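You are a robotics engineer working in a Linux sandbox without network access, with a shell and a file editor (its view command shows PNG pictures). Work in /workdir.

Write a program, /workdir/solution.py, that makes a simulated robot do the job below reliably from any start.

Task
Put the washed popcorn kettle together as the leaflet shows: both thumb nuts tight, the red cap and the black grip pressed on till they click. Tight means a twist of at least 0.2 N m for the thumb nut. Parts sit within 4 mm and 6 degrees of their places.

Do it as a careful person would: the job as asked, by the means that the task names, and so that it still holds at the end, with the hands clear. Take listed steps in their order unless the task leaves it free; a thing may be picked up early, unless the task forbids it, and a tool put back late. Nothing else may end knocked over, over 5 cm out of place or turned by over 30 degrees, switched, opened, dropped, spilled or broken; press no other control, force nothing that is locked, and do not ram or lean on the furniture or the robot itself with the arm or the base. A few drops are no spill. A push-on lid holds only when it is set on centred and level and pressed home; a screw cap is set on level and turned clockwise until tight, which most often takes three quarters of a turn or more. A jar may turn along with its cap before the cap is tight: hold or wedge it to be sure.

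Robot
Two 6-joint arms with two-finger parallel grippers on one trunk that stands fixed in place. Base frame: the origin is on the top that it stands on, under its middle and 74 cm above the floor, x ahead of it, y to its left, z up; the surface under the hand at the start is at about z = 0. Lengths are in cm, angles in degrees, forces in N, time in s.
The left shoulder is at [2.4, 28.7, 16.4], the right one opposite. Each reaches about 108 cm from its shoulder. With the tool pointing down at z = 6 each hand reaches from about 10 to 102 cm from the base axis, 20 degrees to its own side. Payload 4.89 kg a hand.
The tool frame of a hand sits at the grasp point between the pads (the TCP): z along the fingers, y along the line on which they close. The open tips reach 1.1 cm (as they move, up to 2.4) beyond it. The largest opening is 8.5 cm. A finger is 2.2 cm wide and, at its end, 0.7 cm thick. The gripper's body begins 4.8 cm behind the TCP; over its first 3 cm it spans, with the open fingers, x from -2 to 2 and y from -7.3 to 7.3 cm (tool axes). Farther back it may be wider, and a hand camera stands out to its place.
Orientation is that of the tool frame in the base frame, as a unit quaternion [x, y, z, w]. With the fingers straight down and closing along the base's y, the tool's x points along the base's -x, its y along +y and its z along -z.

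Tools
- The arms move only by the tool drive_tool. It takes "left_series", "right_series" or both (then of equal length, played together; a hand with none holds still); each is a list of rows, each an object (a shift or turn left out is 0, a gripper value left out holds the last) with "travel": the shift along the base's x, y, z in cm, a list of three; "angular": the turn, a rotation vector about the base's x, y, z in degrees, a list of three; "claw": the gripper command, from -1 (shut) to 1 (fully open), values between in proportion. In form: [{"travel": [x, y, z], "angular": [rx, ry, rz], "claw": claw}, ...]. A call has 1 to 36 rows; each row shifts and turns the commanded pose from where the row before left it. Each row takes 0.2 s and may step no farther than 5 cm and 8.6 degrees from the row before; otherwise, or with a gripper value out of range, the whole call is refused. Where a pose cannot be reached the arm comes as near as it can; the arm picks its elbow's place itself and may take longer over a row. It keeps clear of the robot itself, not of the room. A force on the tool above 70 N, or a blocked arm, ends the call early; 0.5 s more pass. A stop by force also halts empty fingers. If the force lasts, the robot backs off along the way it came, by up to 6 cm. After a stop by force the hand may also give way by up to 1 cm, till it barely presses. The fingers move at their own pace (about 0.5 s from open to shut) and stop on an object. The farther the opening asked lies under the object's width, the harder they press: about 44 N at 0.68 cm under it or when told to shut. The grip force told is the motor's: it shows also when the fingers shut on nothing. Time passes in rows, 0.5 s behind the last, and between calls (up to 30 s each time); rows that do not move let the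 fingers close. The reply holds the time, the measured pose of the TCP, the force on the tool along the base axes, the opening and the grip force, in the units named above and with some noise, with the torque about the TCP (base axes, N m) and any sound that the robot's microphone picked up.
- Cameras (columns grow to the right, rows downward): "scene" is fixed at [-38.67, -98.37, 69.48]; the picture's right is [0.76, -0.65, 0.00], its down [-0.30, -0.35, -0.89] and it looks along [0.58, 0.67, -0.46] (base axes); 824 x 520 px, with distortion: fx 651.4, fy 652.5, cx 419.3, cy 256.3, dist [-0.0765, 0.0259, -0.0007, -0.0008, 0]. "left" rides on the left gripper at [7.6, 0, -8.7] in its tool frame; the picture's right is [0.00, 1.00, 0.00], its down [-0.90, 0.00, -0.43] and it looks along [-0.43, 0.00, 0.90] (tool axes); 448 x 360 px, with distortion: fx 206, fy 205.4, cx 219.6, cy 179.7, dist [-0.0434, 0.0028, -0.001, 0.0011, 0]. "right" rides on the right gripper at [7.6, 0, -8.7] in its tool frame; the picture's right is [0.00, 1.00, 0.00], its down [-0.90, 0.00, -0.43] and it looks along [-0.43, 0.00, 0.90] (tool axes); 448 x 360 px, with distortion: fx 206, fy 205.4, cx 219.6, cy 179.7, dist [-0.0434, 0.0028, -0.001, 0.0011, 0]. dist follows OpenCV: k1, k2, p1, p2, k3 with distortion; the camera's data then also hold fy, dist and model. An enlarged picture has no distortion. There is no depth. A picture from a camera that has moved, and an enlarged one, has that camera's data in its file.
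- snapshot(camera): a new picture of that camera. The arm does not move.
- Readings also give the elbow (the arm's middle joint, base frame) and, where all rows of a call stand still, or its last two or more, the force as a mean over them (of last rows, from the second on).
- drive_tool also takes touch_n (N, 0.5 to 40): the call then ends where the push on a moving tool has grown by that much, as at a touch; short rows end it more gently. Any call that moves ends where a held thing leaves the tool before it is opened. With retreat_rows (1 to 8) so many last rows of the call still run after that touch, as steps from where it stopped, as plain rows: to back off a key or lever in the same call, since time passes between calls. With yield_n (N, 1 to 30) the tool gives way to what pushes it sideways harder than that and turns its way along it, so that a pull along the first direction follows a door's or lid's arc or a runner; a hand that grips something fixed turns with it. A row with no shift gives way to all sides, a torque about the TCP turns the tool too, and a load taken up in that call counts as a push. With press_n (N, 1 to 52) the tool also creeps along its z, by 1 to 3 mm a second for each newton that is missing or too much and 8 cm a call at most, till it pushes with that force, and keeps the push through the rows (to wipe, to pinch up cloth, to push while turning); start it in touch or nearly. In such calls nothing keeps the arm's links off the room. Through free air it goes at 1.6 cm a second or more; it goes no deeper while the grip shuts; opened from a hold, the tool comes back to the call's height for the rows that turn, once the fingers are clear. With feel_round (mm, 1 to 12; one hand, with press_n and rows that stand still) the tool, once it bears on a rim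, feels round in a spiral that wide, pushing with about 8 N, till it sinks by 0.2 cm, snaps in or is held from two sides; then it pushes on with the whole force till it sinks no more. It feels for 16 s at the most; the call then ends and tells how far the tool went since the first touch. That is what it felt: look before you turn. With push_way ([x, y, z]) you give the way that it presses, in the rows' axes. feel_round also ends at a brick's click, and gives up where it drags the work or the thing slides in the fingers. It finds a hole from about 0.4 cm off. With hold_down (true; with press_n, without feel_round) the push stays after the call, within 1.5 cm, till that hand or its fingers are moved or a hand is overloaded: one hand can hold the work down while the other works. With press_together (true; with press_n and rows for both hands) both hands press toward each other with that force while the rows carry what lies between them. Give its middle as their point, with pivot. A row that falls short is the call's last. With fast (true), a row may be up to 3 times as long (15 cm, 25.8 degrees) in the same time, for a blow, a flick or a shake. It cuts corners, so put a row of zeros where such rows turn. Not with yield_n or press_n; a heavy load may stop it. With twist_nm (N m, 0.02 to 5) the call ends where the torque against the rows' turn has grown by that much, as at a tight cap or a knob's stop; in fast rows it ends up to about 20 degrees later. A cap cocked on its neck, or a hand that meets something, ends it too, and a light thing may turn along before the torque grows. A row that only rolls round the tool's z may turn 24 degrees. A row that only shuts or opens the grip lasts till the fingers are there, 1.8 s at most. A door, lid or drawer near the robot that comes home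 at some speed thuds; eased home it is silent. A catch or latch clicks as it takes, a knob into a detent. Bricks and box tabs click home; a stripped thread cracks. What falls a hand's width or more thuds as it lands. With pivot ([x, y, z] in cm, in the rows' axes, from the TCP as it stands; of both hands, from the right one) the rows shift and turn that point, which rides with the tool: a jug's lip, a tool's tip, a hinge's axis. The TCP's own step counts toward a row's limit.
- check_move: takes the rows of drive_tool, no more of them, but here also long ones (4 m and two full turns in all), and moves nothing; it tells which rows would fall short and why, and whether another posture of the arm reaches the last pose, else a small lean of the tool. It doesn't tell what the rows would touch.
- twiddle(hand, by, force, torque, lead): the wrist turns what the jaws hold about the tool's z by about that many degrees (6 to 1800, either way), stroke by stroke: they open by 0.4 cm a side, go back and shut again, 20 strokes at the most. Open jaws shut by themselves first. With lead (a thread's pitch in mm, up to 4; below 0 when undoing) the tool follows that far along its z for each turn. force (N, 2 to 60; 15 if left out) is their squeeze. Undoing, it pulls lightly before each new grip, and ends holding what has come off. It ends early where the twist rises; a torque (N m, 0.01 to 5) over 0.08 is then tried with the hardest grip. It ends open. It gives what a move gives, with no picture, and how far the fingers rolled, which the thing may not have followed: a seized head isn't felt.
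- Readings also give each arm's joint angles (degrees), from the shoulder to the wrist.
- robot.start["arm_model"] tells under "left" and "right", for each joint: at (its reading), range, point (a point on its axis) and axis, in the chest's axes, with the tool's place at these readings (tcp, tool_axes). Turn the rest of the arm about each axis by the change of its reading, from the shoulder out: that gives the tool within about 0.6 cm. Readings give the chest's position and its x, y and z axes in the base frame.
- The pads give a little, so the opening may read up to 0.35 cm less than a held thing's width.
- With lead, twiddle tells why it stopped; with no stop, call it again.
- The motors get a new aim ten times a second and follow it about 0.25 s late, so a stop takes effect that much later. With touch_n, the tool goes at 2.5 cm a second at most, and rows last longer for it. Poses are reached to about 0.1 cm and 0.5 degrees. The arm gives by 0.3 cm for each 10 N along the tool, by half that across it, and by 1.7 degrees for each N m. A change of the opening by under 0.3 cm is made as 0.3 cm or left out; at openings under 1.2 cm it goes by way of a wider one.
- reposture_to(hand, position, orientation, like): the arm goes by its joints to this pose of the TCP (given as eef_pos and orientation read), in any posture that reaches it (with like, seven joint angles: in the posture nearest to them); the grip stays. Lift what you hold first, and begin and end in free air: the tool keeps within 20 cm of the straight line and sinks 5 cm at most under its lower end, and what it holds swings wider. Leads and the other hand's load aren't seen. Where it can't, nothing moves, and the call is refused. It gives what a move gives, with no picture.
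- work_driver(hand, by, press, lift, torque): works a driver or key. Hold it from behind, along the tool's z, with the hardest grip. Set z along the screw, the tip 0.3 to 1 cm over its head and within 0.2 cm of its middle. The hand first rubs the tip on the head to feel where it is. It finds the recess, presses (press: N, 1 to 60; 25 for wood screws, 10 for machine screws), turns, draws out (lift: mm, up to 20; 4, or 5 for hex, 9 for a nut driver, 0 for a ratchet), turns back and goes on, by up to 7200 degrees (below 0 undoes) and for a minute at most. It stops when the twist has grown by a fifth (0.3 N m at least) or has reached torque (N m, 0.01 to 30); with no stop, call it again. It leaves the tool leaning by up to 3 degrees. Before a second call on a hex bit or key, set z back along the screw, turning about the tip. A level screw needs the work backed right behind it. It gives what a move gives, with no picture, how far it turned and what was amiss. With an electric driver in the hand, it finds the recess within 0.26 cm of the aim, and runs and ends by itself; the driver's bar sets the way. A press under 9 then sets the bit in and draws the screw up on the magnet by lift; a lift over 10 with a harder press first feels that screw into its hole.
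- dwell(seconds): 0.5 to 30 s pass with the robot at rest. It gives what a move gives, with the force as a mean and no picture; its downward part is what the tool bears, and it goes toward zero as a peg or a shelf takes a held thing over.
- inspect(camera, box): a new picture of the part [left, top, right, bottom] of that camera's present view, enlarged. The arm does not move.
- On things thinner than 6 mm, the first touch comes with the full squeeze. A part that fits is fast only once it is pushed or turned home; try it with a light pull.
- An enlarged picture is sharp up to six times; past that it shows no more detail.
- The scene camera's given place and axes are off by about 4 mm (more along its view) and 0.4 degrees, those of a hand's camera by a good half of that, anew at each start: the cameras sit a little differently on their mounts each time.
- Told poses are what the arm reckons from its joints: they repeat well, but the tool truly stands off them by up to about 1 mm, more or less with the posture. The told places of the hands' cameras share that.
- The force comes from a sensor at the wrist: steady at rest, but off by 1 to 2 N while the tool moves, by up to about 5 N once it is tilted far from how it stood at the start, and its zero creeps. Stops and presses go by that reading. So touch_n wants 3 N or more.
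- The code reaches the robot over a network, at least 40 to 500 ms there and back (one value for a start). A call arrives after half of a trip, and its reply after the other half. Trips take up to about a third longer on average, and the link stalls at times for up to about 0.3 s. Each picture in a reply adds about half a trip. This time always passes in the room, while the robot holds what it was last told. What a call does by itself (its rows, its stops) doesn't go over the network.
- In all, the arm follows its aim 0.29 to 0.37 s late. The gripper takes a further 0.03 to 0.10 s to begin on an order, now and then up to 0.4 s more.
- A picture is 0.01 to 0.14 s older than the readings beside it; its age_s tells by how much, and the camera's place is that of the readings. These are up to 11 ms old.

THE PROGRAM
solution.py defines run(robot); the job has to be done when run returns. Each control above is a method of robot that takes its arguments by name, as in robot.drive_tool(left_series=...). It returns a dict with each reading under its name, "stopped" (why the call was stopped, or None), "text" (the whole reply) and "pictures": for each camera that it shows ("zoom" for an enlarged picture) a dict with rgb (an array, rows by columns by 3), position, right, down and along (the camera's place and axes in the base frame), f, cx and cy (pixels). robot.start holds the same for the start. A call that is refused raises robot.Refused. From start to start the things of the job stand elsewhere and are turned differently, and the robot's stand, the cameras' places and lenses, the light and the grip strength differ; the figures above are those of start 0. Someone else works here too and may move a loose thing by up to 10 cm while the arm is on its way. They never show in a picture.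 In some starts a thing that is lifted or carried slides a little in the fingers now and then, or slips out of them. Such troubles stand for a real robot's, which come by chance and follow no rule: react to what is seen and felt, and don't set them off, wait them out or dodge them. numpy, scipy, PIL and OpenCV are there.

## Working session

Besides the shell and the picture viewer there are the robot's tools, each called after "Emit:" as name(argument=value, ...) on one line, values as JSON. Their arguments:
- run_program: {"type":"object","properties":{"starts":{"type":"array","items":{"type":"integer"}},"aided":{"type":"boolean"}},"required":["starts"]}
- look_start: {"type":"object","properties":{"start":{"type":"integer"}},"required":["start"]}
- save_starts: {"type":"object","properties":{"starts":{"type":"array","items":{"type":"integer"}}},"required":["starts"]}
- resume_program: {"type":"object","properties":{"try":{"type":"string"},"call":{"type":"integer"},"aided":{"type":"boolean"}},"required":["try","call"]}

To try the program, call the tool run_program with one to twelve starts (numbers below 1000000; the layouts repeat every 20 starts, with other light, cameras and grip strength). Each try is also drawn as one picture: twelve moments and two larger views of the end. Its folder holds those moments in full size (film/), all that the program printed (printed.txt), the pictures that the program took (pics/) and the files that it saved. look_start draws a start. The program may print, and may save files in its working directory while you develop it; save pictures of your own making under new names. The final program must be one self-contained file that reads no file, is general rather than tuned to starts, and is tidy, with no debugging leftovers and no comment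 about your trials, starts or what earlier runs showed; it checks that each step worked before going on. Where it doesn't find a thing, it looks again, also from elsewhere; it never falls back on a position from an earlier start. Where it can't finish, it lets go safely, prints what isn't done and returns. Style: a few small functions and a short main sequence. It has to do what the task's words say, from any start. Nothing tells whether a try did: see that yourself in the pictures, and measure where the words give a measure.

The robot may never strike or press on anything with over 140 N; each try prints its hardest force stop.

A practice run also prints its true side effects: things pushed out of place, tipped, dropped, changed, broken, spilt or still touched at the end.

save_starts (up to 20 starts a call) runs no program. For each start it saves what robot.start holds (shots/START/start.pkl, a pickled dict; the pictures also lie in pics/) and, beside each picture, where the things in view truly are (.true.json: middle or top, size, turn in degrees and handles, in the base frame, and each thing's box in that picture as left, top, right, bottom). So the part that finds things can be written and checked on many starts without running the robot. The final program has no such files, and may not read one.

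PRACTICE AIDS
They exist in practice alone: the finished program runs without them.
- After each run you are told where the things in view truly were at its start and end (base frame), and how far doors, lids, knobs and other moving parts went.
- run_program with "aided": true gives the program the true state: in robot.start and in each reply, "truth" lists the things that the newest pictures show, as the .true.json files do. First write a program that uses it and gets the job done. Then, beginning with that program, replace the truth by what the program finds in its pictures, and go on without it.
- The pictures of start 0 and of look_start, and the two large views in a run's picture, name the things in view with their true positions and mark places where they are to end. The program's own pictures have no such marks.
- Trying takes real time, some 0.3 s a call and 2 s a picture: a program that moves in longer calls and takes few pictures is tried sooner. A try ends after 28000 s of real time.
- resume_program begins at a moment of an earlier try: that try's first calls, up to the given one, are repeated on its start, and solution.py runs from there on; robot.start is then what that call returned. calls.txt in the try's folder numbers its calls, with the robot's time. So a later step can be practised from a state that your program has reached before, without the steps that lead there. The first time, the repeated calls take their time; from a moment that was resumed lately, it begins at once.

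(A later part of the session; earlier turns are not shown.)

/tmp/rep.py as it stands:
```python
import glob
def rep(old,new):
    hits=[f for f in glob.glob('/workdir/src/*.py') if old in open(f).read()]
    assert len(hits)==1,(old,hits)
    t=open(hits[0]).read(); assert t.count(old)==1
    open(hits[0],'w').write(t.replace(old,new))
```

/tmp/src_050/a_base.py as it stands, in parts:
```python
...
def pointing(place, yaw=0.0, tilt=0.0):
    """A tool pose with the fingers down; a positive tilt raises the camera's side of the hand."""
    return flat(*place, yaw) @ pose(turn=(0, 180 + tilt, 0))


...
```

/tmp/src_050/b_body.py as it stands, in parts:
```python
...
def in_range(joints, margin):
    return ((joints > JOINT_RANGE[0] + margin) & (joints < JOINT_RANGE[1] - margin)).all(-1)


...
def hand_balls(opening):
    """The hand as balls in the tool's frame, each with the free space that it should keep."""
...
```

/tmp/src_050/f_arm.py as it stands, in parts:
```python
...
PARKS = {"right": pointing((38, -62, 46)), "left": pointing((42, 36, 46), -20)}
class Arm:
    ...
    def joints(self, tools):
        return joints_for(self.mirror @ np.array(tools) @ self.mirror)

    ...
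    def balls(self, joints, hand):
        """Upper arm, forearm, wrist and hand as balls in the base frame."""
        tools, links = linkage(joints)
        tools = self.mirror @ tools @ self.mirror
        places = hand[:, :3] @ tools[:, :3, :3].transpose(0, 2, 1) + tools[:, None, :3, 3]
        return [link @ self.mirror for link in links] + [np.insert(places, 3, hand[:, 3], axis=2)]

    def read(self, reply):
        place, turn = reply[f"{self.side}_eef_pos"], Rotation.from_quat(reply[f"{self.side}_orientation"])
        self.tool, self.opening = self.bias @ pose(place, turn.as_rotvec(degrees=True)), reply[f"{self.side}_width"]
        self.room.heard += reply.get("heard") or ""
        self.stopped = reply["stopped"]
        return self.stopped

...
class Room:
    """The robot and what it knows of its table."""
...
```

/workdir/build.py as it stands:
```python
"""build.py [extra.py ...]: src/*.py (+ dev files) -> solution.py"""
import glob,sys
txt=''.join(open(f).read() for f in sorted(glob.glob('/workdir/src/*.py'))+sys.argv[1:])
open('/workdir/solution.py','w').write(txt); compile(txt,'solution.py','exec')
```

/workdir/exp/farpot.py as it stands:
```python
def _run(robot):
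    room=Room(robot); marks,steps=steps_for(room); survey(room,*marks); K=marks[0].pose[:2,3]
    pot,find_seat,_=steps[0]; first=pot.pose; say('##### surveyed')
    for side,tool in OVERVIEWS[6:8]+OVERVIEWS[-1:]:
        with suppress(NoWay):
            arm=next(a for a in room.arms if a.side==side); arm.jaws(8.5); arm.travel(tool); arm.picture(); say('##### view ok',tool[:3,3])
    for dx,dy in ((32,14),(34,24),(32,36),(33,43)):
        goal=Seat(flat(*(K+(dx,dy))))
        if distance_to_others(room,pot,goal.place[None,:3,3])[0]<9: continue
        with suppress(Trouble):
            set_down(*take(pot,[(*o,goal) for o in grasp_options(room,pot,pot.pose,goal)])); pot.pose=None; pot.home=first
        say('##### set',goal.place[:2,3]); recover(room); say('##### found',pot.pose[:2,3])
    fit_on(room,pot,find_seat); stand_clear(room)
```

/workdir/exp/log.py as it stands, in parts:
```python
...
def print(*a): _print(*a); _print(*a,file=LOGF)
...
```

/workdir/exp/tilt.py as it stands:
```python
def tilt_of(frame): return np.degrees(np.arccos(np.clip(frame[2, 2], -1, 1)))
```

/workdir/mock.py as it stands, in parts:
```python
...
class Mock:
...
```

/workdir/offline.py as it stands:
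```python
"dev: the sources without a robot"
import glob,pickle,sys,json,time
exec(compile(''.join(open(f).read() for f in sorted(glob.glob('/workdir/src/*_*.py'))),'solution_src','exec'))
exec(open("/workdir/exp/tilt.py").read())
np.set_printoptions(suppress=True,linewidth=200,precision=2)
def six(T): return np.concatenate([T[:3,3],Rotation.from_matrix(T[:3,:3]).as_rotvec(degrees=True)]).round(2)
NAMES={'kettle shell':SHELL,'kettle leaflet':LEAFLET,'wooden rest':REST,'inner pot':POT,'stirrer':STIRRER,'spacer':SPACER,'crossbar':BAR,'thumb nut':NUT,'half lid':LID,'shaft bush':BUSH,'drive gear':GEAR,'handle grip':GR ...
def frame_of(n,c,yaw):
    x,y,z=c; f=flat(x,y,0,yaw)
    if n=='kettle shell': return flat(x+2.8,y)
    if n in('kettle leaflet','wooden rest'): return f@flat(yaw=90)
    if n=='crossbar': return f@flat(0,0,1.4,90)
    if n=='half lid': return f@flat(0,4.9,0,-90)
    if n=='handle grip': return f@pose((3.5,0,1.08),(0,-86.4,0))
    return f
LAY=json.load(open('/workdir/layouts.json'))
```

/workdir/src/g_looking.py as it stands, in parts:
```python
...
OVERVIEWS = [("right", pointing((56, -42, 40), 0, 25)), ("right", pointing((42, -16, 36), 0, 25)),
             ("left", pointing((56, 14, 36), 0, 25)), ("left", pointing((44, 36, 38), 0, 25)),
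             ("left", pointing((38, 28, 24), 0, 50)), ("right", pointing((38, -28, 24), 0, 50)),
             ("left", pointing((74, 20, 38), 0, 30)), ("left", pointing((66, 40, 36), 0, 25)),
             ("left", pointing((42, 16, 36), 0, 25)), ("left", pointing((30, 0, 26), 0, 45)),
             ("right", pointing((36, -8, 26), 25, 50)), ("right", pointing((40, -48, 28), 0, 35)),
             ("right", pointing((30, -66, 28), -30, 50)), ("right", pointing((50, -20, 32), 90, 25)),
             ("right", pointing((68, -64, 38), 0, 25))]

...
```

```bash
cd /workdir && for s in 211 213 214 205; do echo == $s; grep "#####\|edge\|STOPPED\|inner pot\|!" runs/054_start$s/log.txt | cut -c1-150; done; tail -5 runs/054_start214/log.txt | cut -c1-200; cat src/b_body.py
```

```text
== 211
  7   11 edge 62.5
 83  108    see r inner pot 0.05 at [ 19.15 -62.26   0.  ] yaw -0.5 tilt 0 n 198 d [-1.41 -0.98] -0.0 
 84  108    see r inner pot 0.04 at [ 52.08 -62.28   0.  ] yaw -0.5 tilt 0 n 222 d [-0.16 -1.  ] -0.0 
101  122    see r inner pot 0.11 at [ 47.8  -57.56   0.  ] yaw -0.5 tilt 0 n 141 d [ 2.6 -1.4] -0.0 
102  122    see r inner pot 0.08 at [  9.63 -57.53   0.  ] yaw -0.5 tilt 0 n 152 d [-0.37 -0.73] -0.0 
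103  122    see r inner pot 0.06 at [ 32.99 -57.41   0.  ] yaw -0.5 tilt 0 n 175 d [-0.69 -1.25] -0.0 
117  140    see l inner pot 0.95 at [58.91 28.54  0.  ] yaw -0.5 tilt 0 n 204 d [0.27 0.22] 0.0 true-c [ 0.1 -0.   0. ] yaw -178.0 tilt 0
140  168   ! travel NoWay the left arm has no free way
212  256 ##### surveyed
213  258   ! travel NoWay the left arm has no free way
217  263 ##### view ok [66. 40. 36.]
223  274 ##### view ok [ 68. -64.  38.]
229  285    see l inner pot 0.99 at [58.88 28.58  0.  ] yaw -0.5 tilt 0 n 195 d [-0.03  0.05] 0.0 true-c [ 0.1 -0.1  0. ] yaw -178.0 tilt 0
247  319 ##### set [66.99 16.96]
252  327    see l inner pot 0.99 at [66.92 16.95  0.  ] yaw -0.5 tilt 0 n 190 d [ 0.28 -0.17] -0.0 true-c [0.2 0.  0. ] yaw -27.0 tilt 0
252  327 ##### found [66.92 16.95]
256  334    see l inner pot 0.96 at [66.97 17.07  0.  ] yaw -0.5 tilt 0 n 197 d [0.05 0.12] 0.0 true-c [ 0.1 -0.1  0. ] yaw -27.0 tilt 0
278  364 ##### set [68.99 26.96]
283  370    see l inner pot 0.99 at [68.83 26.85  0.  ] yaw -0.5 tilt 0 n 208 d [ 0.27 -0.19] -0.0 true-c [0.2 0.1 0. ] yaw 48.0 tilt 0
283  370 ##### found [68.83 26.85]
287  376    see l inner pot 0.99 at [68.87 26.89  0.  ] yaw -0.5 tilt 0 n 195 d [0.04 0.04] 0.0 true-c [0.1 0.  0. ] yaw 48.0 tilt 0
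306  404 ##### set [66.99 38.96]
311  410    see l inner pot 1.00 at [66.91 39.    0.  ] yaw -0.5 tilt 0 n 216 d [0.27 0.12] 0.0 true-c [ 0.2 -0.   0. ] yaw 94.0 tilt 0
311  410 ##### found [66.91 39.  ]
315  416    see l inner pot 0.94 at [66.91 39.06  0.  ] yaw -0.5 tilt 0 n 197 d [-0.01  0.06] 0.0 true-c [ 0.2 -0.1  0. ] yaw 94.0 tilt 0
334  442 ##### set [67.99 45.96]
339  448    see l inner pot 1.00 at [68.02 45.96  0.  ] yaw -0.5 tilt 0 n 237 d [0.1  0.04] 0.0 true-c [0.2 0.  0. ] yaw 79.0 tilt 0
339  448 ##### found [68.02 45.96]
339  448 ===== inner pot [68. 46.] real 380
347  460    see l inner pot 0.99 at [68.   45.98  0.  ] yaw -0.5 tilt 0 n 195 d [-0.02  0.03] 0.0 true-c [0.2 0.  0. ] yaw 79.0 tilt 0
373  499    see l inner pot 0.97 at [34.99  2.9   2.2 ] yaw 0.1 tilt 0 n 195 d [ 0.03 -0.01] 0.0 true-c [ 0. -0.  0.] yaw 169.0 tilt 0
373  499    see l inner pot 0.97 at [34.99  2.9   2.2 ] yaw 0.1 tilt 0 n 195 d [-0. -0.] 0.0 true-c [ 0. -0.  0.] yaw 169.0 tilt 0
== 213
  7   10 edge 53.0
 75   91    see r inner pot 0.07 at [ 73.37 -52.38   0.  ] yaw -0.5 tilt 0 n 54 d [-2.23 -0.7 ] 0.0 
 76   91    see r inner pot 0.04 at [ 21.53 -70.33   0.  ] yaw -0.5 tilt 0 n 235 d [ 0.33 -1.05] -0.0 
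 77   91    see r inner pot 0.09 at [ 54.89 -70.37   0.  ] yaw -0.5 tilt 0 n 238 d [-2.47  0.51] 0.0 
 97  106    see r inner pot 0.30 at [39.71 14.53  0.  ] yaw -0.5 tilt 0 n 238 d [1.23 1.25] 0.0 
 98  106    see r inner pot 0.17 at [10.56 13.68  0.  ] yaw -0.5 tilt 0 n 232 d [-2.32  1.36] 0.0 
109  120    see l inner pot 0.98 at [62.94 13.15  0.  ] yaw -0.5 tilt 0 n 238 d [0.14 0.19] -0.0 true-c [-0.1  0.   0. ] yaw 111.0 tilt 0
109  120 ##### surveyed
110  122   ! travel NoWay the left arm has no free way
114  125 ##### view ok [66. 40. 36.]
120  136 ##### view ok [ 68. -64.  38.]
124  144    see r inner pot 0.98 at [62.83 13.18  0.  ] yaw -0.5 tilt 0 n 196 d [-0.11  0.03] -0.0 true-c [-0.  0.  0.] yaw 111.0 tilt 0
141  166 ##### set [67.    7.04]
148  179    see l inner pot 0.99 at [67.03  7.08  0.  ] yaw -0.5 tilt 0 n 173 d [ 0.39 -0.12] -0.0 true-c [-0.1  0.   0. ] yaw 82.0 tilt 0
148  179 ##### found [67.03  7.08]
152  184    see l inner pot 0.95 at [66.95  7.09  0.  ] yaw -0.5 tilt 0 n 195 d [-0.07  0.01] 0.0 true-c [-0.1  0.   0. ] yaw 82.0 tilt 0
170  207 ##### set [69.   17.04]
175  212    see l inner pot 0.98 at [69.05 17.06  0.  ] yaw -0.5 tilt 0 n 176 d [ 0.17 -0.06] -0.0 true-c [-0.2  0.   0. ] yaw 97.0 tilt 0
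175  212 ##### found [69.05 17.06]
179  217    see l inner pot 0.99 at [69.02 17.09  0.  ] yaw -0.5 tilt 0 n 197 d [-0.03  0.02] 0.0 true-c [-0.1  0.   0. ] yaw 97.0 tilt 0
198  243 ##### set [67.   29.04]
203  248    see l inner pot 0.11 at [24.39 53.77  0.  ] yaw -0.5 tilt 0 n 179 d [0.31 1.13] -0.0 
204  248    see l inner pot 0.09 at [57.   53.74  0.  ] yaw -0.5 tilt 0 n 198 d [-2.28  1.1 ] -0.0 
205  248    see l inner pot 0.90 at [66.91 28.96  0.  ] yaw -0.5 tilt 0 n 119 d [0.59 0.  ] 0.0 true-c [-0.1  0.   0. ] yaw 172.0 tilt 0
205  248 ##### found [66.91 28.96]
209  254    see l inner pot 0.94 at [66.94 28.98  0.  ] yaw -0.5 tilt 0 n 195 d [0.03 0.01] 0.0 true-c [-0.1  0.   0. ] yaw 172.0 tilt 0
228  278 ##### set [68.   36.04]
233  283    see l inner pot 0.10 at [24.32 53.79  0.  ] yaw -0.5 tilt 0 n 184 d [0.56 0.83] -0.0 
234  283    see l inner pot 0.10 at [61.82 50.44  0.  ] yaw -0.5 tilt 0 n 187 d [ 2.54 -2.2 ] -0.0 
235  283    see l inner pot 0.08 at [39.19 53.76  0.  ] yaw -0.5 tilt 0 n 201 d [2.31 1.12] -0.0 
236  285   ! travel NoWay the left arm has no free way
241  289    see l inner pot 1.00 at [67.99 36.    0.  ] yaw -0.5 tilt 0 n 216 d [0.39 0.  ] -0.0 true-c [-0.2 -0.   0. ] yaw -173.0 tilt 0
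241  289 ##### found [67.99 36.  ]
241  289 ===== inner pot [68. 36.] real 260
249  301    see l inner pot 0.95 at [67.95 35.99  0.  ] yaw -0.5 tilt 0 n 195 d [-0.04 -0.01] 0.0 true-c [-0.2  0.   0. ] yaw -173.0 tilt 0
280  341    see l inner pot 0.96 at [34.95 -7.08  2.2 ] yaw -0.1 tilt 0 n 195 d [-0.03 -0.08] 0.0 true-c [ 0. -0.  0.] yaw -97.0 tilt 0
280  341    see l inner pot 0.96 at [34.95 -7.08  2.2 ] yaw -0.1 tilt 0 n 195 d [-0.  0.] 0.0 true-c [ 0. -0.  0.] yaw -97.0 tilt 0
== 214
  7   11 edge 53.0
 75   93    see r inner pot 0.95 at [49.89  8.98  0.  ] yaw -0.5 tilt 0 n 148 d [-0.11  0.5 ] -0.0 true-c [ 0.  -0.3  0. ] yaw -83.0 tilt 0
 97  105 ##### surveyed
100  115   ! travel NoWay the left arm has no free way
103  121   STOPPED drive_tool stopped in row 17 (left hand): the arm was blocked (forearm on something outside); the commanded pose is now the measure
103  121   ! travel Trouble the left arm did not get there: stopped in row 17 (left hand): the arm was blocked (forearm on something outside); the com
== 205
  7   11 edge 58.0
 76  104    see r inner pot 0.21 at [ 75.96 -50.3    0.  ] yaw -0.5 tilt 0 n 142 d [0.04 2.34] 0.0 
 77  104    see r inner pot 0.84 at [55.92  8.24  0.  ] yaw -0.5 tilt 0 n 109 d [1.44 1.36] 0.0 true-c [-0.1 -0.1  0. ] yaw -80.0 tilt 0
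102  132 ##### surveyed
103  134   ! travel NoWay the left arm has no free way
107  139 ##### view ok [66. 40. 36.]
113  150 ##### view ok [ 68. -64.  38.]
117  158    see r inner pot 0.97 at [55.79  8.09  0.  ] yaw -0.5 tilt 0 n 197 d [-0.13 -0.15] 0.0 true-c [0. 0. 0.] yaw -80.0 tilt 0
134  183 ##### set [61.97 12.  ]
141  196    see l inner pot 0.99 at [61.96 11.91  0.  ] yaw -0.5 tilt 0 n 238 d [0.44 0.23] 0.0 true-c [0.  0.1 0. ] yaw -65.0 tilt 0
141  196 ##### found [61.96 11.91]
145  202    see l inner pot 0.97 at [61.99 11.89  0.  ] yaw -0.5 tilt 0 n 195 d [ 0.03 -0.01] 0.0 true-c [0.  0.1 0. ] yaw -65.0 tilt 0
162  225 ##### set [63.97 22.  ]
167  231    see l inner pot 0.99 at [64.01 21.96  0.  ] yaw -0.5 tilt 0 n 207 d [-0.07  0.36] -0.0 true-c [-0.   0.1  0. ] yaw -79.0 tilt 0
167  231 ##### found [64.01 21.96]
171  237    see l inner pot 0.99 at [64.03 21.96  0.  ] yaw -0.5 tilt 0 n 195 d [ 0.02 -0.  ] -0.0 true-c [-0.   0.1  0. ] yaw -79.0 tilt 0
196  273 ##### set [61.97 34.  ]
201  281    see l inner pot 1.00 at [61.77 34.04  0.  ] yaw -0.5 tilt 0 n 123 d [0.25 0.28] -0.0 true-c [-0.1  0.1  0. ] yaw 71.0 tilt 0
201  281 ##### found [61.77 34.04]
205  287    see l inner pot 0.93 at [61.84 33.98  0.  ] yaw -0.5 tilt 0 n 195 d [ 0.07 -0.06] 0.0 true-c [-0.1  0.1  0. ] yaw 71.0 tilt 0
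221  310 ##### set [62.97 41.  ]
226  316    see l inner pot 0.94 at [62.91 41.04  0.  ] yaw -0.5 tilt 0 n 157 d [0.11 0.56] -0.0 true-c [-0.   0.1  0. ] yaw 28.0 tilt 0
226  316 ##### found [62.91 41.04]
226  316 ===== inner pot [62.9 41. ] real 266
234  328    see l inner pot 0.95 at [62.96 41.    0.  ] yaw -0.5 tilt 0 n 194 d [ 0.05 -0.03] 0.0 true-c [-0.1  0.1  0. ] yaw 28.0 tilt 0
266  375    see l inner pot 0.98 at [29.96 -2.02  2.2 ] yaw -0.1 tilt 0 n 195 d [0.01 0.01] 0.0 true-c [0. 0. 0.] yaw 103.0 tilt 0
266  375    see l inner pot 0.98 at [29.96 -2.02  2.2 ] yaw -0.1 tilt 0 n 195 d [-0.  0.] 0.0 true-c [0. 0. 0.] yaw 103.0 tilt 0
 97  105 ##### surveyed
100  115   ! travel NoWay the left arm has no free way
103  121   STOPPED drive_tool stopped in row 17 (left hand): the arm was blocked (forearm on something outside); the commanded pose is now the measured one
103  121   ! travel Trouble the left arm did not get there: stopped in row 17 (left hand): the arm was blocked (forearm on something outside); the commanded pose is now the measured one
103  121 END real 110 cpu 14
# ---------------------------------------------------------------- the right arm's build (the left is its mirror image)

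SHOULDER = np.array([6.0, -42.0, 16.4])
UPPER_ARM, FOREARM, OFFSET, WRIST, HAND = 42.5, 39.25, 13.4, 10.0, 24.2
JOINT_RANGE = np.array([[-170, -95, 3, -66, 7, -175], [170, 112, 165, 273, 170, 175]])
JOINT_STEP = np.array([1.5, 1.5, 2, 3, 3, 4])       # turns that move the hand by about equal amounts
FULL_OPENING = 8.52


def dot(a, b):
    return (a * b).sum(-1, keepdims=True)


def joints_for(tools):
    """The joint angles for each tool pose; NaN where the arm is too short."""
    x, z, wrist = tools[:, :3, 0], tools[:, :3, 2], tools[:, :3, 3] - HAND * tools[:, :3, 2] - SHOULDER
    with np.errstate(invalid="ignore"):
        pan = np.arctan2(wrist[:, 1:2], wrist[:, :1]) - np.arcsin(OFFSET / norm(wrist[:, :2], axis=1, keepdims=True))
        ahead = np.hstack([np.cos(pan), np.sin(pan), 0 * pan])
        dip = np.arctan2(-dot(z, ahead), -z[:, 2:])
        link = np.cos(dip) * ahead - np.sin(dip) * UP
        out, high = dot(wrist - WRIST * link, ahead), (wrist - WRIST * link)[:, 2:]
        elbow = np.arccos((out ** 2 + high ** 2 - UPPER_ARM ** 2 - FOREARM ** 2) / (2 * UPPER_ARM * FOREARM))
        lift = np.arctan2(out, high) - np.arctan2(FOREARM * np.sin(elbow), UPPER_ARM + FOREARM * np.cos(elbow))
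        swing, roll = np.arccos(dot(z, np.cross(UP, ahead))), np.arctan2(-dot(x, np.cross(z, link)), -dot(x, link))
    middle = JOINT_RANGE.mean(0)
    return wrap(np.degrees(np.hstack([pan, lift, elbow, lift + elbow - dip, swing, roll])) - middle) + middle


def in_range(joints, margin):
    return ((joints > JOINT_RANGE[0] + margin) & (joints < JOINT_RANGE[1] - margin)).all(-1)


def linkage(joints):
    """For each posture: the tool's pose, and the arm as balls (x, y, z, radius): upper arm, forearm and wrist."""
    pan, lift, elbow, bend, swing, roll = np.radians(joints).T[..., None]
    ahead = np.hstack([np.cos(pan), np.sin(pan), 0 * pan])
    side, dip = np.cross(UP, ahead), lift + elbow - bend
    a = SHOULDER + 0 * ahead
    b = a + UPPER_ARM * (np.sin(lift) * ahead + np.cos(lift) * UP)
    c = b + FOREARM * (np.sin(lift + elbow) * ahead + np.cos(lift + elbow) * UP)
    link = np.cos(dip) * ahead - np.sin(dip) * UP
    d = c + OFFSET * side + WRIST * link
    z = np.cos(swing) * side - np.sin(swing) * (np.sin(dip) * ahead + np.cos(dip) * UP)
    x = -np.cos(roll) * link - np.sin(roll) * np.cross(z, link)
    tools = np.tile(np.eye(4), (len(joints), 1, 1))
    tools[:, :3] = np.stack([x, np.cross(z, x), z, d + HAND * z], -1)
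    links = [[(a - 16 * UP, a - 14 * UP, 7.5, 2), (a - 10 * UP, a + 2 * UP, 6, 4), (a + 8 * side, a + 15.8 * side, 6, 3),
              (a + 13.8 * side, b + 13.8 * side, 5, 10)],
             [(b + 2.7 * side, b + 14.7 * side, 5.5, 3), (b + 0.7 * side, c + 0.7 * side, 4, 9)],
             [(c - 2 * side, c + 12.7 * side, 4.2, 5), (d - 12 * link, d + link, 4.2, 4), (d - 2 * z, d + 7 * z, 4.2, 3)]]
    balls = [np.concatenate([np.insert(np.linspace(p, q, n, axis=1), 3, radius, axis=2) for p, q, radius, n in group], 1)
             for group in links]
    return tools, balls


def fingertip(opening):
    """How far the fingertips reach beyond the tool point."""
    return np.sqrt(5.75 ** 2 - (opening / 2 - 0.56) ** 2) - 3.3


def hand_balls(opening):
    """The hand as balls in the tool's frame, each with the free space that it should keep."""
    half, tip = opening / 2, fingertip(opening)
    finger = [(x, half + out, tip - back, radius, 0.3) for x in (-0.6, 0.6)
              for out, back, radius in ((0.4, 0.45, 0.5), (0.45, 1.4, 0.55), (0.6, 2.4, 0.7))]
    finger += [(0, half + 1.0, tip - 3.7, 1.4, 0.5), (0, half + 1.9, tip - 5.2, 1.5, 0.8), (0, half / 2 + 3.6, -7.5, 1.8, 1)]
    body = [(0, 0, -9, 4, 1.5), (0, 0, -13, 4, 1.5), (8.3, 0, -9.9, 2, 1.5), (5.5, 0, -11.5, 1.8, 1.5), (-4.1, 0, -10.2, 2.6, 1.5)]
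    return np.vstack([finger, np.multiply(finger, (1, -1, 1, 1, 1)), body])


def gap_between(balls, others):
    """For each ball of each posture: the distance to the nearest of the other balls."""
    return (norm(balls[:, :, None, :3] - others[:, None, :, :3], axis=-1) - others[:, None, :, 3]).min(2) - balls[..., 3]


def finger_blocks(opening):
    """The corners of the blocks that the fingers fill, in the tool's frame."""
    half, tip = opening / 2, fingertip(opening)
    spans = [((-1.2, 1.2), (half - 0.08, half + 0.95), (tip - 4, tip - 0.15)),
             ((-1.45, 1.45), (half + 0.5, half + 1.7), (tip - 6, tip - 2.2)),
             ((-2.05, 2.05), (half + 0.1, half + 3.3), (-7.5, tip - 4.2)), ((-2.1, 2.1), (0, 4), (-7.5, -4.7))]
    return [np.array([(x, side * y, z) for x in xs for y in ys for z in zs]) for xs, ys, zs in spans for side in (1, -1)]
```

View /workdir/runs/054_start214/film.png

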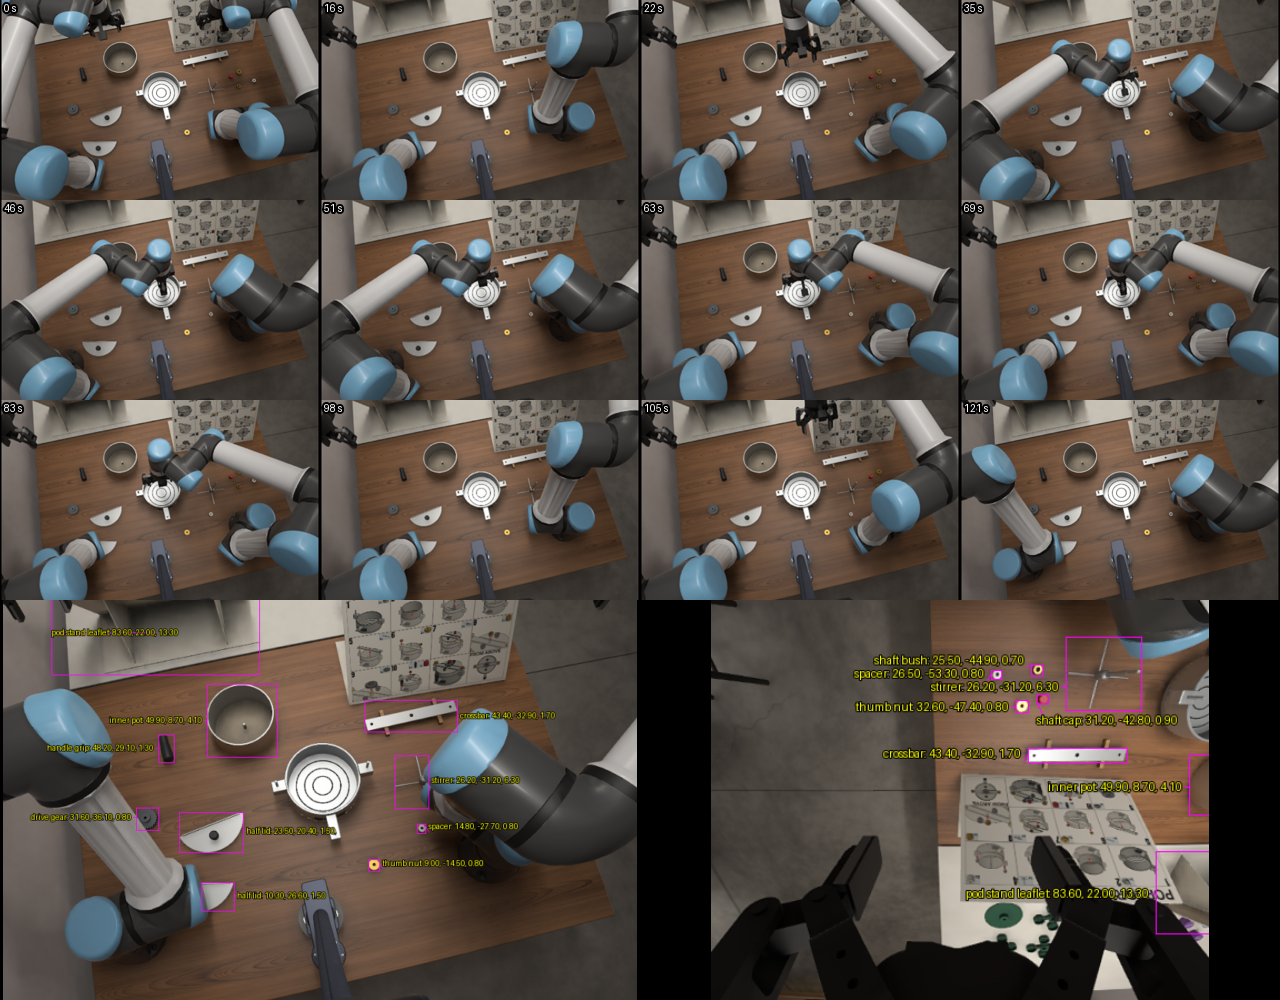

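```bash
cd /workdir && python3 build.py && cat > /tmp/vw.py <<'E'
exec(open('/workdir/mock.py').read().split("if __name__")[0])
LAYOUT=LAY['14']; LOG=[]; room=Room(Mock())
extra=[("left", pointing(p,y,t)) for p,y,t in (((70,16,34),0,25),((72,14,34),0,25),((68,32,34),0,25),((68,32,34),-10,25))]
for side,tool in OVERVIEWS+extra+list(PARKS.items()):
    arm=next(a for a in room.arms if a.side==side); j=arm.joints([tool]); b=np.concatenate(arm.balls(j,hand_balls(8.5)),1)[0]
    print(side,tool[:3,3],j.round(0),in_range(j,5),'ymax %.1f'%(b[:,1]+b[:,3]).max(),'xmax %.1f'%(b[:,0]+b[:,3]).max())
E
python3 /tmp/vw.py
```

```text
right [ 56. -42.  40.] [[-13.  15.  62.  53.  95. -12.]] [ True] ymax -20.6 xmax 71.3
right [ 42. -16.  36.] [[15.  4. 81. 61. 84. 13.]] [ True] ymax -8.3 xmax 57.3
left [56. 14. 36.] [[13. 24. 56. 56. 84. 12.]] [ True] ymax 49.5 xmax 71.3
left [44. 36. 38.] [[-9. -2. 84. 58. 94. -8.]] [ True] ymax 54.0 xmax 59.3
left [38. 28. 24.] [[ 1.  9. 98. 57. 89.  0.]] [ True] ymax 49.5 xmax 62.3
right [ 38. -28.  24.] [[ 1.  9. 98. 57. 89.  0.]] [ True] ymax -20.2 xmax 62.3
left [74. 20. 38.] [[ 6. nan nan nan 87.  5.]] [False] ymax nan xmax nan
left [66. 40. 36.] [[-9. 31. 46. 52. 94. -9.]] [ True] ymax 57.9 xmax 81.3
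left [42. 16. 36.] [[15.  4. 81. 61. 84. 13.]] [ True] ymax 49.5 xmax 57.3
left [30.  0. 26.] [[32. 15. 86. 61. 68. 24.]] [ True] ymax 49.5 xmax 53.1
right [36. -8. 26.] [[29. 22. 77. 50. 87.  3.]] [ True] ymax 4.7 xmax 59.0
right [ 40. -48.  28.] [[-23.  -1.  99.  66. 103. -19.]] [ True] ymax -21.5 xmax 59.2
right [ 30. -66.  28.] [[-55.   7.  94.  54. 109. -16.]] [ True] ymax -26.9 xmax 51.6
right [ 50. -20.  32.] [[ 22.   5.  89.  85. 113. -66.]] [ True] ymax -4.7 xmax 57.6
right [ 68. -64.  38.] [[-27.  44.  20.  42. 101. -25.]] [ True] ymax -21.9 xmax 83.3
left [70. 16. 34.] [[ 9. 51. 13. 40. 86.  9.]] [ True] ymax 49.5 xmax 85.3
left [72. 14. 34.] [[11. nan nan nan 86. 10.]] [False] ymax nan xmax nan
left [68. 32. 34.] [[-3. 35. 42. 52. 91. -2.]] [ True] ymax 51.2 xmax 83.3
left [68. 32. 34.] [[ -1.  35.  42.  52.  95. -10.]] [ True] ymax 49.6 xmax 83.2
right [ 38. -62.  46.] [[-53. -16.  87.  71.  90. -53.]] [ True] ymax -18.2 xmax 44.7
left [42. 36. 46.] [[-12. -18.  88.  70.  90. -32.]] [ True] ymax 53.2 xmax 48.5
```

```bash
cd /workdir && python3 - <<'E'
exec(open('/tmp/rep.py').read())
rep('("left", pointing((74, 20, 38), 0, 30)), ("left", pointing((66, 40, 36), 0, 25)),','("left", pointing((67, 14, 33), 0, 25)), ("left", pointing((68, 32, 34), 0, 25)),')
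rep('pointing((68, -64, 38), 0, 25)','pointing((66, -62, 36), 0, 25)')
E
python3 build.py && python3 /tmp/vw.py | head -15 | sed -n '7,8p;15p'; python3 build.py exp/tilt.py exp/log.py exp/farpot.py
```

```text
left [67. 14. 33.] [[11. 42. 31. 49. 85. 10.]] [ True] ymax 49.5 xmax 82.3
left [68. 32. 34.] [[-3. 35. 42. 52. 91. -2.]] [ True] ymax 51.2 xmax 83.3
right [ 66. -62.  36.] [[-26.  36.  38.  51. 101. -24.]] [ True] ymax -21.9 xmax 81.3
```

Emit:
run_program(starts=[211,213,214,206], aided=true)

```text
start 211: the program ran to its end; ended at 393 s after 288 calls; force stops 0; side effects: none; picture: runs/055_start211/film.png
truly, at the start (base frame, cm): inner pot middle [59.0, 28.5, 4.1], turned -178.0 degrees; stirrer middle [22.0, -18.9, 6.3], turned 0.0 degrees; crossbar middle [42.8, -24.7, 1.7], turned -84.0 degrees; spacer middle [46.1, -45.6, 0.8], turned -107.0 degrees; half lid middle [8.5, 13.5, 1.5], turned -2.0 degrees; spacer middle [24.7, -30.9, 0.8], turned 104.0 degrees; half lid middle [36.6, 31.8, 1.5], turned -76.0 degrees; shaft bush middle [40.6, -43.0, 0.7], turned -11.0 degrees; drive gear middle [34.4, 45.7, 0.8], turned -83.0 degrees; thumb nut middle [22.9, -39.4, 0.8], turned -114.0 degrees; thumb nut middle [33.1, -17.0, 0.8], turned -7.0 degrees; shaft cap middle [29.8, -34.9, 0.9], turned -76.0 degrees; handle grip middle [19.1, 36.6, 1.3], turned 96.0 degrees; kettle leaflet middle [61.7, -19.8, 13.3], turned -82.0 degrees; lungo pod carton middle [85.5, -30.0, 5.0], turned 88.0 degrees; decaf pod carton middle [85.5, -19.0, 5.0], turned 95.0 degrees
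truly, at the end (base frame, cm): inner pot middle [35.0, 2.9, 6.3], turned 169.0 degrees; stirrer middle [22.0, -18.9, 6.3], turned 0.0 degrees; crossbar middle [42.8, -24.7, 1.7], turned -84.0 degrees; spacer middle [46.1, -45.6, 0.8], turned -107.0 degrees; half lid middle [8.5, 13.5, 1.5], turned -2.0 degrees; spacer middle [24.7, -30.9, 0.8], turned 104.0 degrees; half lid middle [36.6, 31.8, 1.5], turned -76.0 degrees; shaft bush middle [40.6, -43.0, 0.7], turned -11.0 degrees; drive gear middle [34.4, 45.7, 0.8], turned -83.0 degrees; thumb nut middle [22.9, -39.4, 0.8], turned -114.0 degrees; thumb nut middle [33.1, -17.0, 0.8], turned -7.0 degrees; shaft cap middle [29.8, -34.9, 0.9], turned -76.0 degrees; handle grip middle [19.1, 36.6, 1.3], turned 96.0 degrees

start 213: the program ran to its end; ended at 357 s after 283 calls; force stops 0; side effects: none; picture: runs/055_start213/film.png
truly, at the start (base frame, cm): inner pot middle [62.8, 13.2, 4.1], turned 111.0 degrees; stirrer middle [29.2, -31.1, 6.3], turned -75.0 degrees; crossbar middle [45.5, -34.0, 1.7], turned -90.0 degrees; spacer middle [37.9, -57.7, 0.8], turned -49.0 degrees; half lid middle [10.0, 17.2, 1.5], turned 79.0 degrees; spacer middle [27.5, -43.7, 0.8], turned -39.0 degrees; half lid middle [34.8, 16.9, 1.5], turned -57.0 degrees; drive gear middle [41.7, 32.0, 0.8], turned 136.0 degrees; thumb nut middle [12.3, -16.1, 0.8], turned -18.0 degrees; thumb nut middle [45.2, -54.5, 0.8], turned 155.0 degrees; handle grip middle [20.3, 23.3, 1.3], turned -6.0 degrees; kettle leaflet middle [62.1, -29.3, 13.3], turned -95.0 degrees; wooden rest middle [45.5, -34.0, 0.7], turned -90.0 degrees; kettle shell middle [32.2, -7.0, 6.2], turned -90.0 degrees; pod stand leaflet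 middle [88.6, 22.0, 13.3], turned 90.0 degrees
truly, at the end (base frame, cm): inner pot middle [35.0, -7.1, 6.3], turned -96.0 degrees; stirrer middle [29.2, -31.1, 6.3], turned -75.0 degrees; crossbar middle [45.5, -34.0, 1.7], turned -90.0 degrees; spacer middle [37.9, -57.7, 0.8], turned -49.0 degrees; half lid middle [10.0, 17.2, 1.5], turned 79.0 degrees; spacer middle [27.5, -43.7, 0.8], turned -39.0 degrees; half lid middle [34.8, 16.9, 1.5], turned -57.0 degrees; shaft bush middle [14.0, -48.5, 0.7], turned 65.0 degrees; drive gear middle [41.7, 32.0, 0.8], turned 136.0 degrees; thumb nut middle [12.3, -16.1, 0.8], turned -18.0 degrees; thumb nut middle [45.2, -54.5, 0.8], turned 155.0 degrees; shaft cap middle [21.4, -49.5, 0.9], turned -13.0 degrees; handle grip middle [20.3, 23.3, 1.3], turned -6.0 degrees

start 214: the program ran to its end; ended at 343 s after 273 calls; force stops 0; side effects: none; picture: runs/055_start214/film.png
truly, at the start (base frame, cm): inner pot middle [49.9, 8.7, 4.1], turned -83.0 degrees; stirrer middle [26.2, -31.2, 6.3], turned 87.0 degrees; crossbar middle [43.4, -32.9, 1.7], turned -89.0 degrees; half lid middle [10.3, 26.6, 1.5], turned -102.0 degrees; spacer middle [26.5, -53.3, 0.8], turned 118.0 degrees; half lid middle [23.5, 20.4, 1.5], turned -80.0 degrees; shaft bush middle [25.5, -44.9, 0.7], turned 0.0 degrees; drive gear middle [31.6, 36.1, 0.8], turned 98.0 degrees; thumb nut middle [32.6, -47.4, 0.8], turned 146.0 degrees; thumb nut middle [9.0, -14.5, 0.8], turned -143.0 degrees; shaft cap middle [31.2, -42.8, 0.9], turned 79.0 degrees; handle grip middle [48.2, 29.1, 1.3], turned 7.0 degrees; kettle leaflet middle [59.1, -39.8, 13.3], turned -92.0 degrees; wooden rest middle [43.4, -32.9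, 0.7], turned -89.0 degrees; kettle shell middle [27.2, -7.0, 6.2], turned -90.0 degrees; decaf pod carton middle [80.5, -29.0, 5.0], turned 95.0 degrees
truly, at the end (base frame, cm): inner pot middle [30.0, -7.0, 6.3], turned 85.0 degrees; stirrer middle [26.2, -31.2, 6.3], turned 87.0 degrees; crossbar middle [43.4, -32.9, 1.7], turned -89.0 degrees; spacer middle [14.8, -27.7, 0.8], turned -39.0 degrees; half lid middle [10.3, 26.6, 1.5], turned -102.0 degrees; spacer middle [26.5, -53.3, 0.8], turned 118.0 degrees; half lid middle [23.5, 20.4, 1.5], turned -80.0 degrees; shaft bush middle [25.5, -44.9, 0.7], turned 0.0 degrees; drive gear middle [31.6, 36.1, 0.8], turned 98.0 degrees; thumb nut middle [32.6, -47.4, 0.8], turned 146.0 degrees; thumb nut middle [9.0, -14.5, 0.8], turned -143.0 degrees; shaft cap middle [31.2, -42.8, 0.9], turned 79.0 degrees; handle grip middle [48.2, 29.1, 1.3], turned 7.0 degrees

start 206: the program ran to its end; ended at 346 s after 274 calls; force stops 0; side effects: none; picture: runs/055_start206/film.png
truly, at the start (base frame, cm): inner pot middle [61.8, 17.5, 4.1], turned 23.0 degrees; stirrer middle [26.0, -34.1, 6.3], turned 100.0 degrees; crossbar middle [43.9, -36.0, 1.7], turned -82.0 degrees; spacer middle [37.8, -46.7, 0.8], turned -157.0 degrees; spacer middle [50.5, -50.3, 0.8], turned 14.0 degrees; half lid middle [41.5, 20.1, 1.5], turned -64.0 degrees; shaft bush middle [18.2, -48.7, 0.7], turned -83.0 degrees; drive gear middle [35.2, 35.5, 0.8], turned -50.0 degrees; thumb nut middle [55.1, -7.6, 0.8], turned 10.0 degrees; thumb nut middle [27.3, -49.0, 0.8], turned 21.0 degrees; shaft cap middle [38.3, -52.1, 0.9], turned 164.0 degrees; handle grip middle [25.3, 33.0, 1.3], turned 69.0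 degrees; kettle leaflet middle [64.3, -38.5, 13.3], turned -89.0 degrees; wooden rest middle [43.9, -36.0, 0.7], turned -82.0 degrees; kettle shell middle [32.2, -7.0, 6.2], turned -90.0 degrees; pod stand leaflet middle [88.6, 22.0, 13.3], turned 90.0 degrees
truly, at the end (base frame, cm): inner pot middle [35.0, -7.0, 6.3], turned -71.0 degrees; stirrer middle [26.0, -34.1, 6.3], turned 100.0 degrees; crossbar middle [43.9, -36.0, 1.7], turned -82.0 degrees; spacer middle [37.8, -46.7, 0.8], turned -157.0 degrees; half lid middle [3.2, 14.2, 1.5], turned -160.0 degrees; spacer middle [50.5, -50.3, 0.8], turned 14.0 degrees; half lid middle [41.5, 20.1, 1.5], turned -64.0 degrees; shaft bush middle [18.2, -48.7, 0.7], turned -83.0 degrees; drive gear middle [35.2, 35.5, 0.8], turned -50.0 degrees; thumb nut middle [55.1, -7.6, 0.8], turned 10.0 degrees; thumb nut middle [27.3, -49.0, 0.8], turned 21.0 degrees; shaft cap middle [38.3, -52.1, 0.9], turned 164.0 degrees; handle grip middle [25.3, 33.0, 1.3], turned 69.0 degrees
inner pot: the left arm did not get there: stopped in row 6 (left hand): the held thing left the tool; the commanded pose is now the measured one
```

```bash
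cd /workdir; for s in 211 213 214 206; do echo == $s; grep "#####\|STOPPED\|!" runs/055_start$s/log.txt | cut -c1-60 | tr '\n' '|'; echo; done; echo; sed -n '/ 117  140/,/surveyed/p' runs/054_start211/log.txt | cut -c1-150 | tail -62
```

```text
== 211
120  140 ##### surveyed|124  147 ##### view ok [67. 14. 33.]|128  150 ##### view ok [68. 32. 34.]|134  161 ##### view ok [ 66. -62.  36.]|160  209 ##### set [66.99 16.96]|165  218 ##### found [67.04 16.89]|187  251 ##### set [68.99 26.96]|192  257 ##### found [68.98 26.97]|216  290 ##### set [66.99 38.96]|221  297 ##### found [66.88 38.92]|244  329 ##### set [67.99 45.96]|249  334 ##### found [67.95 45.81]|
== 213
110  120 ##### surveyed|114  124 ##### view ok [67. 14. 33.]|118  128 ##### view ok [68. 32. 34.]|124  138 ##### view ok [ 66. -62.  36.]|147  170 ##### set [66.99  7.03]|154  184 ##### found [66.91  7.14]|177  214 ##### set [68.99 17.03]|182  220 ##### found [69.   16.94]|205  251 ##### set [66.99 29.03]|210  258 ##### found [66.98 28.96]|233  288 ##### set [67.99 36.03]|238  295 ##### found [67.96 36.1 ]|
== 214
 98  106 ##### surveyed|104  121 ##### view ok [67. 14. 33.]|108  124 ##### view ok [68. 32. 34.]|114  135 ##### view ok [ 66. -62.  36.]|140  167 ##### set [62.02  7.04]|147  179 ##### found [62.01  7.06]|167  204 ##### set [64.02 17.04]|172  208 ##### found [64.02 17.19]|198  242 ##### set [62.02 29.04]|203  248 ##### found [61.96 29.03]|226  278 ##### set [63.02 36.04]|231  285 ##### found [63.   36.17]|
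== 206
103  113 ##### surveyed|107  117 ##### view ok [67. 14. 33.]|111  120 ##### view ok [68. 32. 34.]|117  130 ##### view ok [ 66. -62.  36.]|142  163 ##### set [66.96  7.03]|147  169 ##### found [66.98  7.09]|170  199 ##### set [68.96 17.03]|175  205 ##### found [68.95 17.13]|179  211   ! take Trouble it is not where it was seen|179  211 ##### set [66.96 29.03]|184  217 ##### found [64.41 14.66]|207  252 ##### set [67.96 36.03]|212  259 ##### found [67.83 35.99]|229  282   STOPPED drive_tool stopped in row 6 (left hand): |229  282   ! travel Trouble the left arm did not get there: |
```

```bash
cd /workdir && awk '$1>=75 && $1<=212' runs/054_start211/log.txt | awk '$1>=116 || /stirrer/' | cut -c1-150 | head -70; echo; grep "stirrer" runs/055_start211/log.txt | head -4 | cut -c1-150
```

```text
 87  108    see r stirrer 0.97 at [ 21.95 -18.91   0.  ] yaw 0.1 tilt 0 n 506 d [ 0.2  -0.03] -0.7 true-c [0.1 0.  0.1] yaw 0.0 tilt 0
117  140    see l inner pot 0.95 at [58.91 28.54  0.  ] yaw -0.5 tilt 0 n 204 d [0.27 0.22] 0.0 true-c [ 0.1 -0.   0. ] yaw -178.0 tilt 0
118  140    see l black grip 0.40 at [61.25  0.53  1.08] yaw -174.2 tilt 86 n 146 d [0.19 0.61] -3.8 
118  140    see l black grip 0.29 at [67.74  1.46  1.08] yaw 10.5 tilt 86 n 173 d [-0.2   0.37] 0.9 
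119  140    see l black grip 0.27 at [36.5  44.26  1.08] yaw -37.4 tilt 86 n 192 d [-0.44  1.51] 8.3 
119  140    see l black grip 0.32 at [31.52 48.59  1.08] yaw 137.3 tilt 86 n 178 d [-0.54  0.84] 3.1 
120  140    see l black grip 0.30 at [52.16 -0.8   1.08] yaw -174.1 tilt 86 n 137 d [-1.14  0.29] -3.7 
120  140    see l black grip 0.26 at [61.41  0.55  1.08] yaw 10.7 tilt 86 n 152 d [1.21 0.47] 1.1 
125  147    see l black grip 0.31 at [35.8  43.57  1.08] yaw -54.8 tilt 86 n 204 d [0.07 1.48] 10.2 
125  147    see l black grip 0.32 at [32.95 49.89  1.08] yaw 103.2 tilt 86 n 174 d [0.19 1.48] -11.9 
126  147    see l black grip 0.46 at [56.62 -0.09  1.08] yaw 10.3 tilt 86 n 90 d [-1.12  0.27] 8.1 
126  147    see l black grip 0.41 at [52.08 -0.76  1.08] yaw -173.5 tilt 86 n 92 d [ 1.32 -0.12] 4.3 
127  147    see l black grip 0.28 at [-0.64 26.43  1.08] yaw -80.4 tilt 86 n 79 d [-1.01  1.4 ] 3.7 
127  147    see l black grip 0.32 at [-1.59 33.14  1.08] yaw 96.9 tilt 86 n 85 d [-1.23  1.16] 1.1 
140  168   ! travel NoWay the left arm has no free way
145  174    see l black grip 0.25 at [36.91 46.56  1.08] yaw 12.7 tilt 86 n 197 d [-1.08  0.92] 10.5 
145  174    see l black grip 0.28 at [30.14 45.89  1.08] yaw -179.7 tilt 86 n 183 d [-0.87  0.53] -1.9 
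146  174    see l black grip 0.09 at [22.71 67.88  1.08] yaw 99.8 tilt 86 n 181 d [-1.13 -1.36] 11.3 
146  174    see l black grip 0.08 at [22.61 62.45  1.08] yaw -99.9 tilt 86 n 194 d [-1.06  0.19] -8.4 
147  174    see l black grip 0.41 at [61.74  0.67  1.08] yaw -172.6 tilt 86 n 152 d [0.68 0.01] -2.2 
147  174    see l black grip 0.38 at [68.14  1.56  1.08] yaw 6.5 tilt 86 n 151 d [ 0.2  -0.28] -3.1 
152  180    see l black grip 0.23 at [35.86 43.28  1.08] yaw -56.7 tilt 86 n 197 d [0.12 1.19] 8.2 
152  180    see l black grip 0.28 at [32.57 49.36  1.08] yaw 118.0 tilt 86 n 181 d [-0.2   0.95] 2.9 
153  180    see l black grip 0.36 at [62.27  0.64  1.08] yaw 9.6 tilt 86 n 113 d [-1.22  0.5 ] 7.4 
153  180    see l black grip 0.32 at [55.42 -0.35  1.08] yaw -173.6 tilt 86 n 136 d [-1.09 -0.21] 4.2 
162  198   travel r [36. -8. 26.] lean 49 11s
168  204    see r black grip 0.27 at [ 49.93 -57.77   1.08] yaw 1.4 tilt 86 n 166 d [0.44 0.84] -0.8 
168  204    see r black grip 0.27 at [ 42.78 -57.73   1.08] yaw 177.7 tilt 86 n 147 d [0.27 1.15] -4.5 
169  204    see r black grip 0.18 at [  6.8  -15.53   1.08] yaw 76.8 tilt 86 n 177 d [-0.37  0.05] -2.1 
169  204    see r black grip 0.20 at [  5.51 -22.06   1.08] yaw -100.3 tilt 86 n 201 d [-0.33  0.37] 0.8 
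170  204    see r black grip 0.29 at [ 43.34 -57.76   1.08] yaw 1.6 tilt 86 n 150 d [-1.15  0.85] -0.6 
170  204    see r black grip 0.28 at [ 37.16 -57.65   1.08] yaw 177.2 tilt 86 n 149 d [-0.35  1.24] -5.0 
175  211    see r black grip 0.33 at [ 9.27 17.3   1.08] yaw -59.2 tilt 86 n 95 d [ 0.53 -1.33] -3.8 
175  211    see r black grip 0.41 at [ 5.26 23.71  1.08] yaw 119.0 tilt 86 n 126 d [ 0.5  -0.66] -5.6 
184  226    see r black grip 0.29 at [ 73.62 -38.47   1.08] yaw 6.6 tilt 86 n 172 d [-0.05 -0.44] -5.1 
184  226    see r black grip 0.38 at [ 67.09 -39.45   1.08] yaw -169.4 tilt 86 n 147 d [0.26 0.01] -1.2 
185  226    see r black grip 0.33 at [ 55.41 -41.29   1.08] yaw -169.6 tilt 86 n 126 d [0.1  0.05] 0.8 
185  226    see r black grip 0.43 at [ 61.74 -40.37   1.08] yaw 5.9 tilt 86 n 91 d [-0.45 -0.21] -3.7 
190  231    see r black grip 0.25 at [ 78.04 -57.7    1.08] yaw 2.3 tilt 86 n 163 d [-1.2   0.91] 0.1 
190  231    see r black grip 0.24 at [ 73.55 -57.7    1.08] yaw 177.4 tilt 86 n 139 d [1.29 1.19] -4.8 
191  231    see r black grip 0.40 at [ 74.89 -57.7    1.08] yaw 2.0 tilt 86 n 131 d [-0.07  1.24] 9.4 
191  231    see r black grip 0.43 at [ 67.88 -57.71   1.08] yaw 177.8 tilt 86 n 167 d [-0.15  0.35] 5.2 
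192  231    see r black grip 0.31 at [ 65.36 -57.7    1.08] yaw 1.9 tilt 86 n 132 d [0.37 0.41] -0.2 
192  231    see r black grip 0.36 at [ 58.06 -57.71   1.08] yaw 178.1 tilt 86 n 112 d [0.05 0.68] -4.1 
197  237    see r black grip 0.34 at [ 3.4  35.53  1.08] yaw -2.4 tilt 86 n 104 d [0.69 0.97] 5.0 
197  237    see r black grip 0.27 at [-5.09 35.59  1.08] yaw -178.4 tilt 86 n 122 d [-0.88  0.15] 9.0 
202  250   travel l [56. 14. 36.] lean 24 10s
204  250    see l black grip 0.39 at [61.27  0.52  1.08] yaw -174.0 tilt 86 n 146 d [0.21 0.61] -3.6 
204  250    see l black grip 0.28 at [67.73  1.46  1.08] yaw 10.3 tilt 86 n 173 d [-0.22  0.37] 0.7 
205  250    see l black grip 0.25 at [36.55 43.6   1.08] yaw -42.8 tilt 86 n 192 d [-0.39  1.09] 2.9 
205  250    see l black grip 0.30 at [31.54 48.55  1.08] yaw 137.3 tilt 86 n 177 d [-0.52  1.05] 3.0 
206  250    see l black grip 0.33 at [58.72  0.16  1.08] yaw 10.9 tilt 86 n 117 d [-0.77  0.77] 8.7 
206  250    see l black grip 0.32 at [51.32 -0.92  1.08] yaw -174.3 tilt 86 n 128 d [-1.19 -0.03] 3.5 
211  256    see l black grip 0.30 at [35.9  43.54  1.08] yaw -54.7 tilt 86 n 204 d [0.17 1.45] 10.2 
211  256    see l black grip 0.30 at [32.97 49.89  1.08] yaw 103.1 tilt 86 n 174 d [0.21 1.48] -12.0 
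212  256    see l black grip 0.47 at [56.62 -0.09  1.08] yaw 10.3 tilt 86 n 90 d [-1.12  0.27] 8.1 
212  256    see l black grip 0.42 at [52.1  -0.76  1.08] yaw -173.4 tilt 86 n 93 d [ 1.34 -0.12] 4.4 
212  256 ##### surveyed

 87  108    see r stirrer 0.97 at [ 22.   -18.97   0.  ] yaw 0.1 tilt 0 n 506 d [-0.02  0.18] -0.7 true-c [-0.   0.1  0. ] yaw 0.0 tilt 0
```

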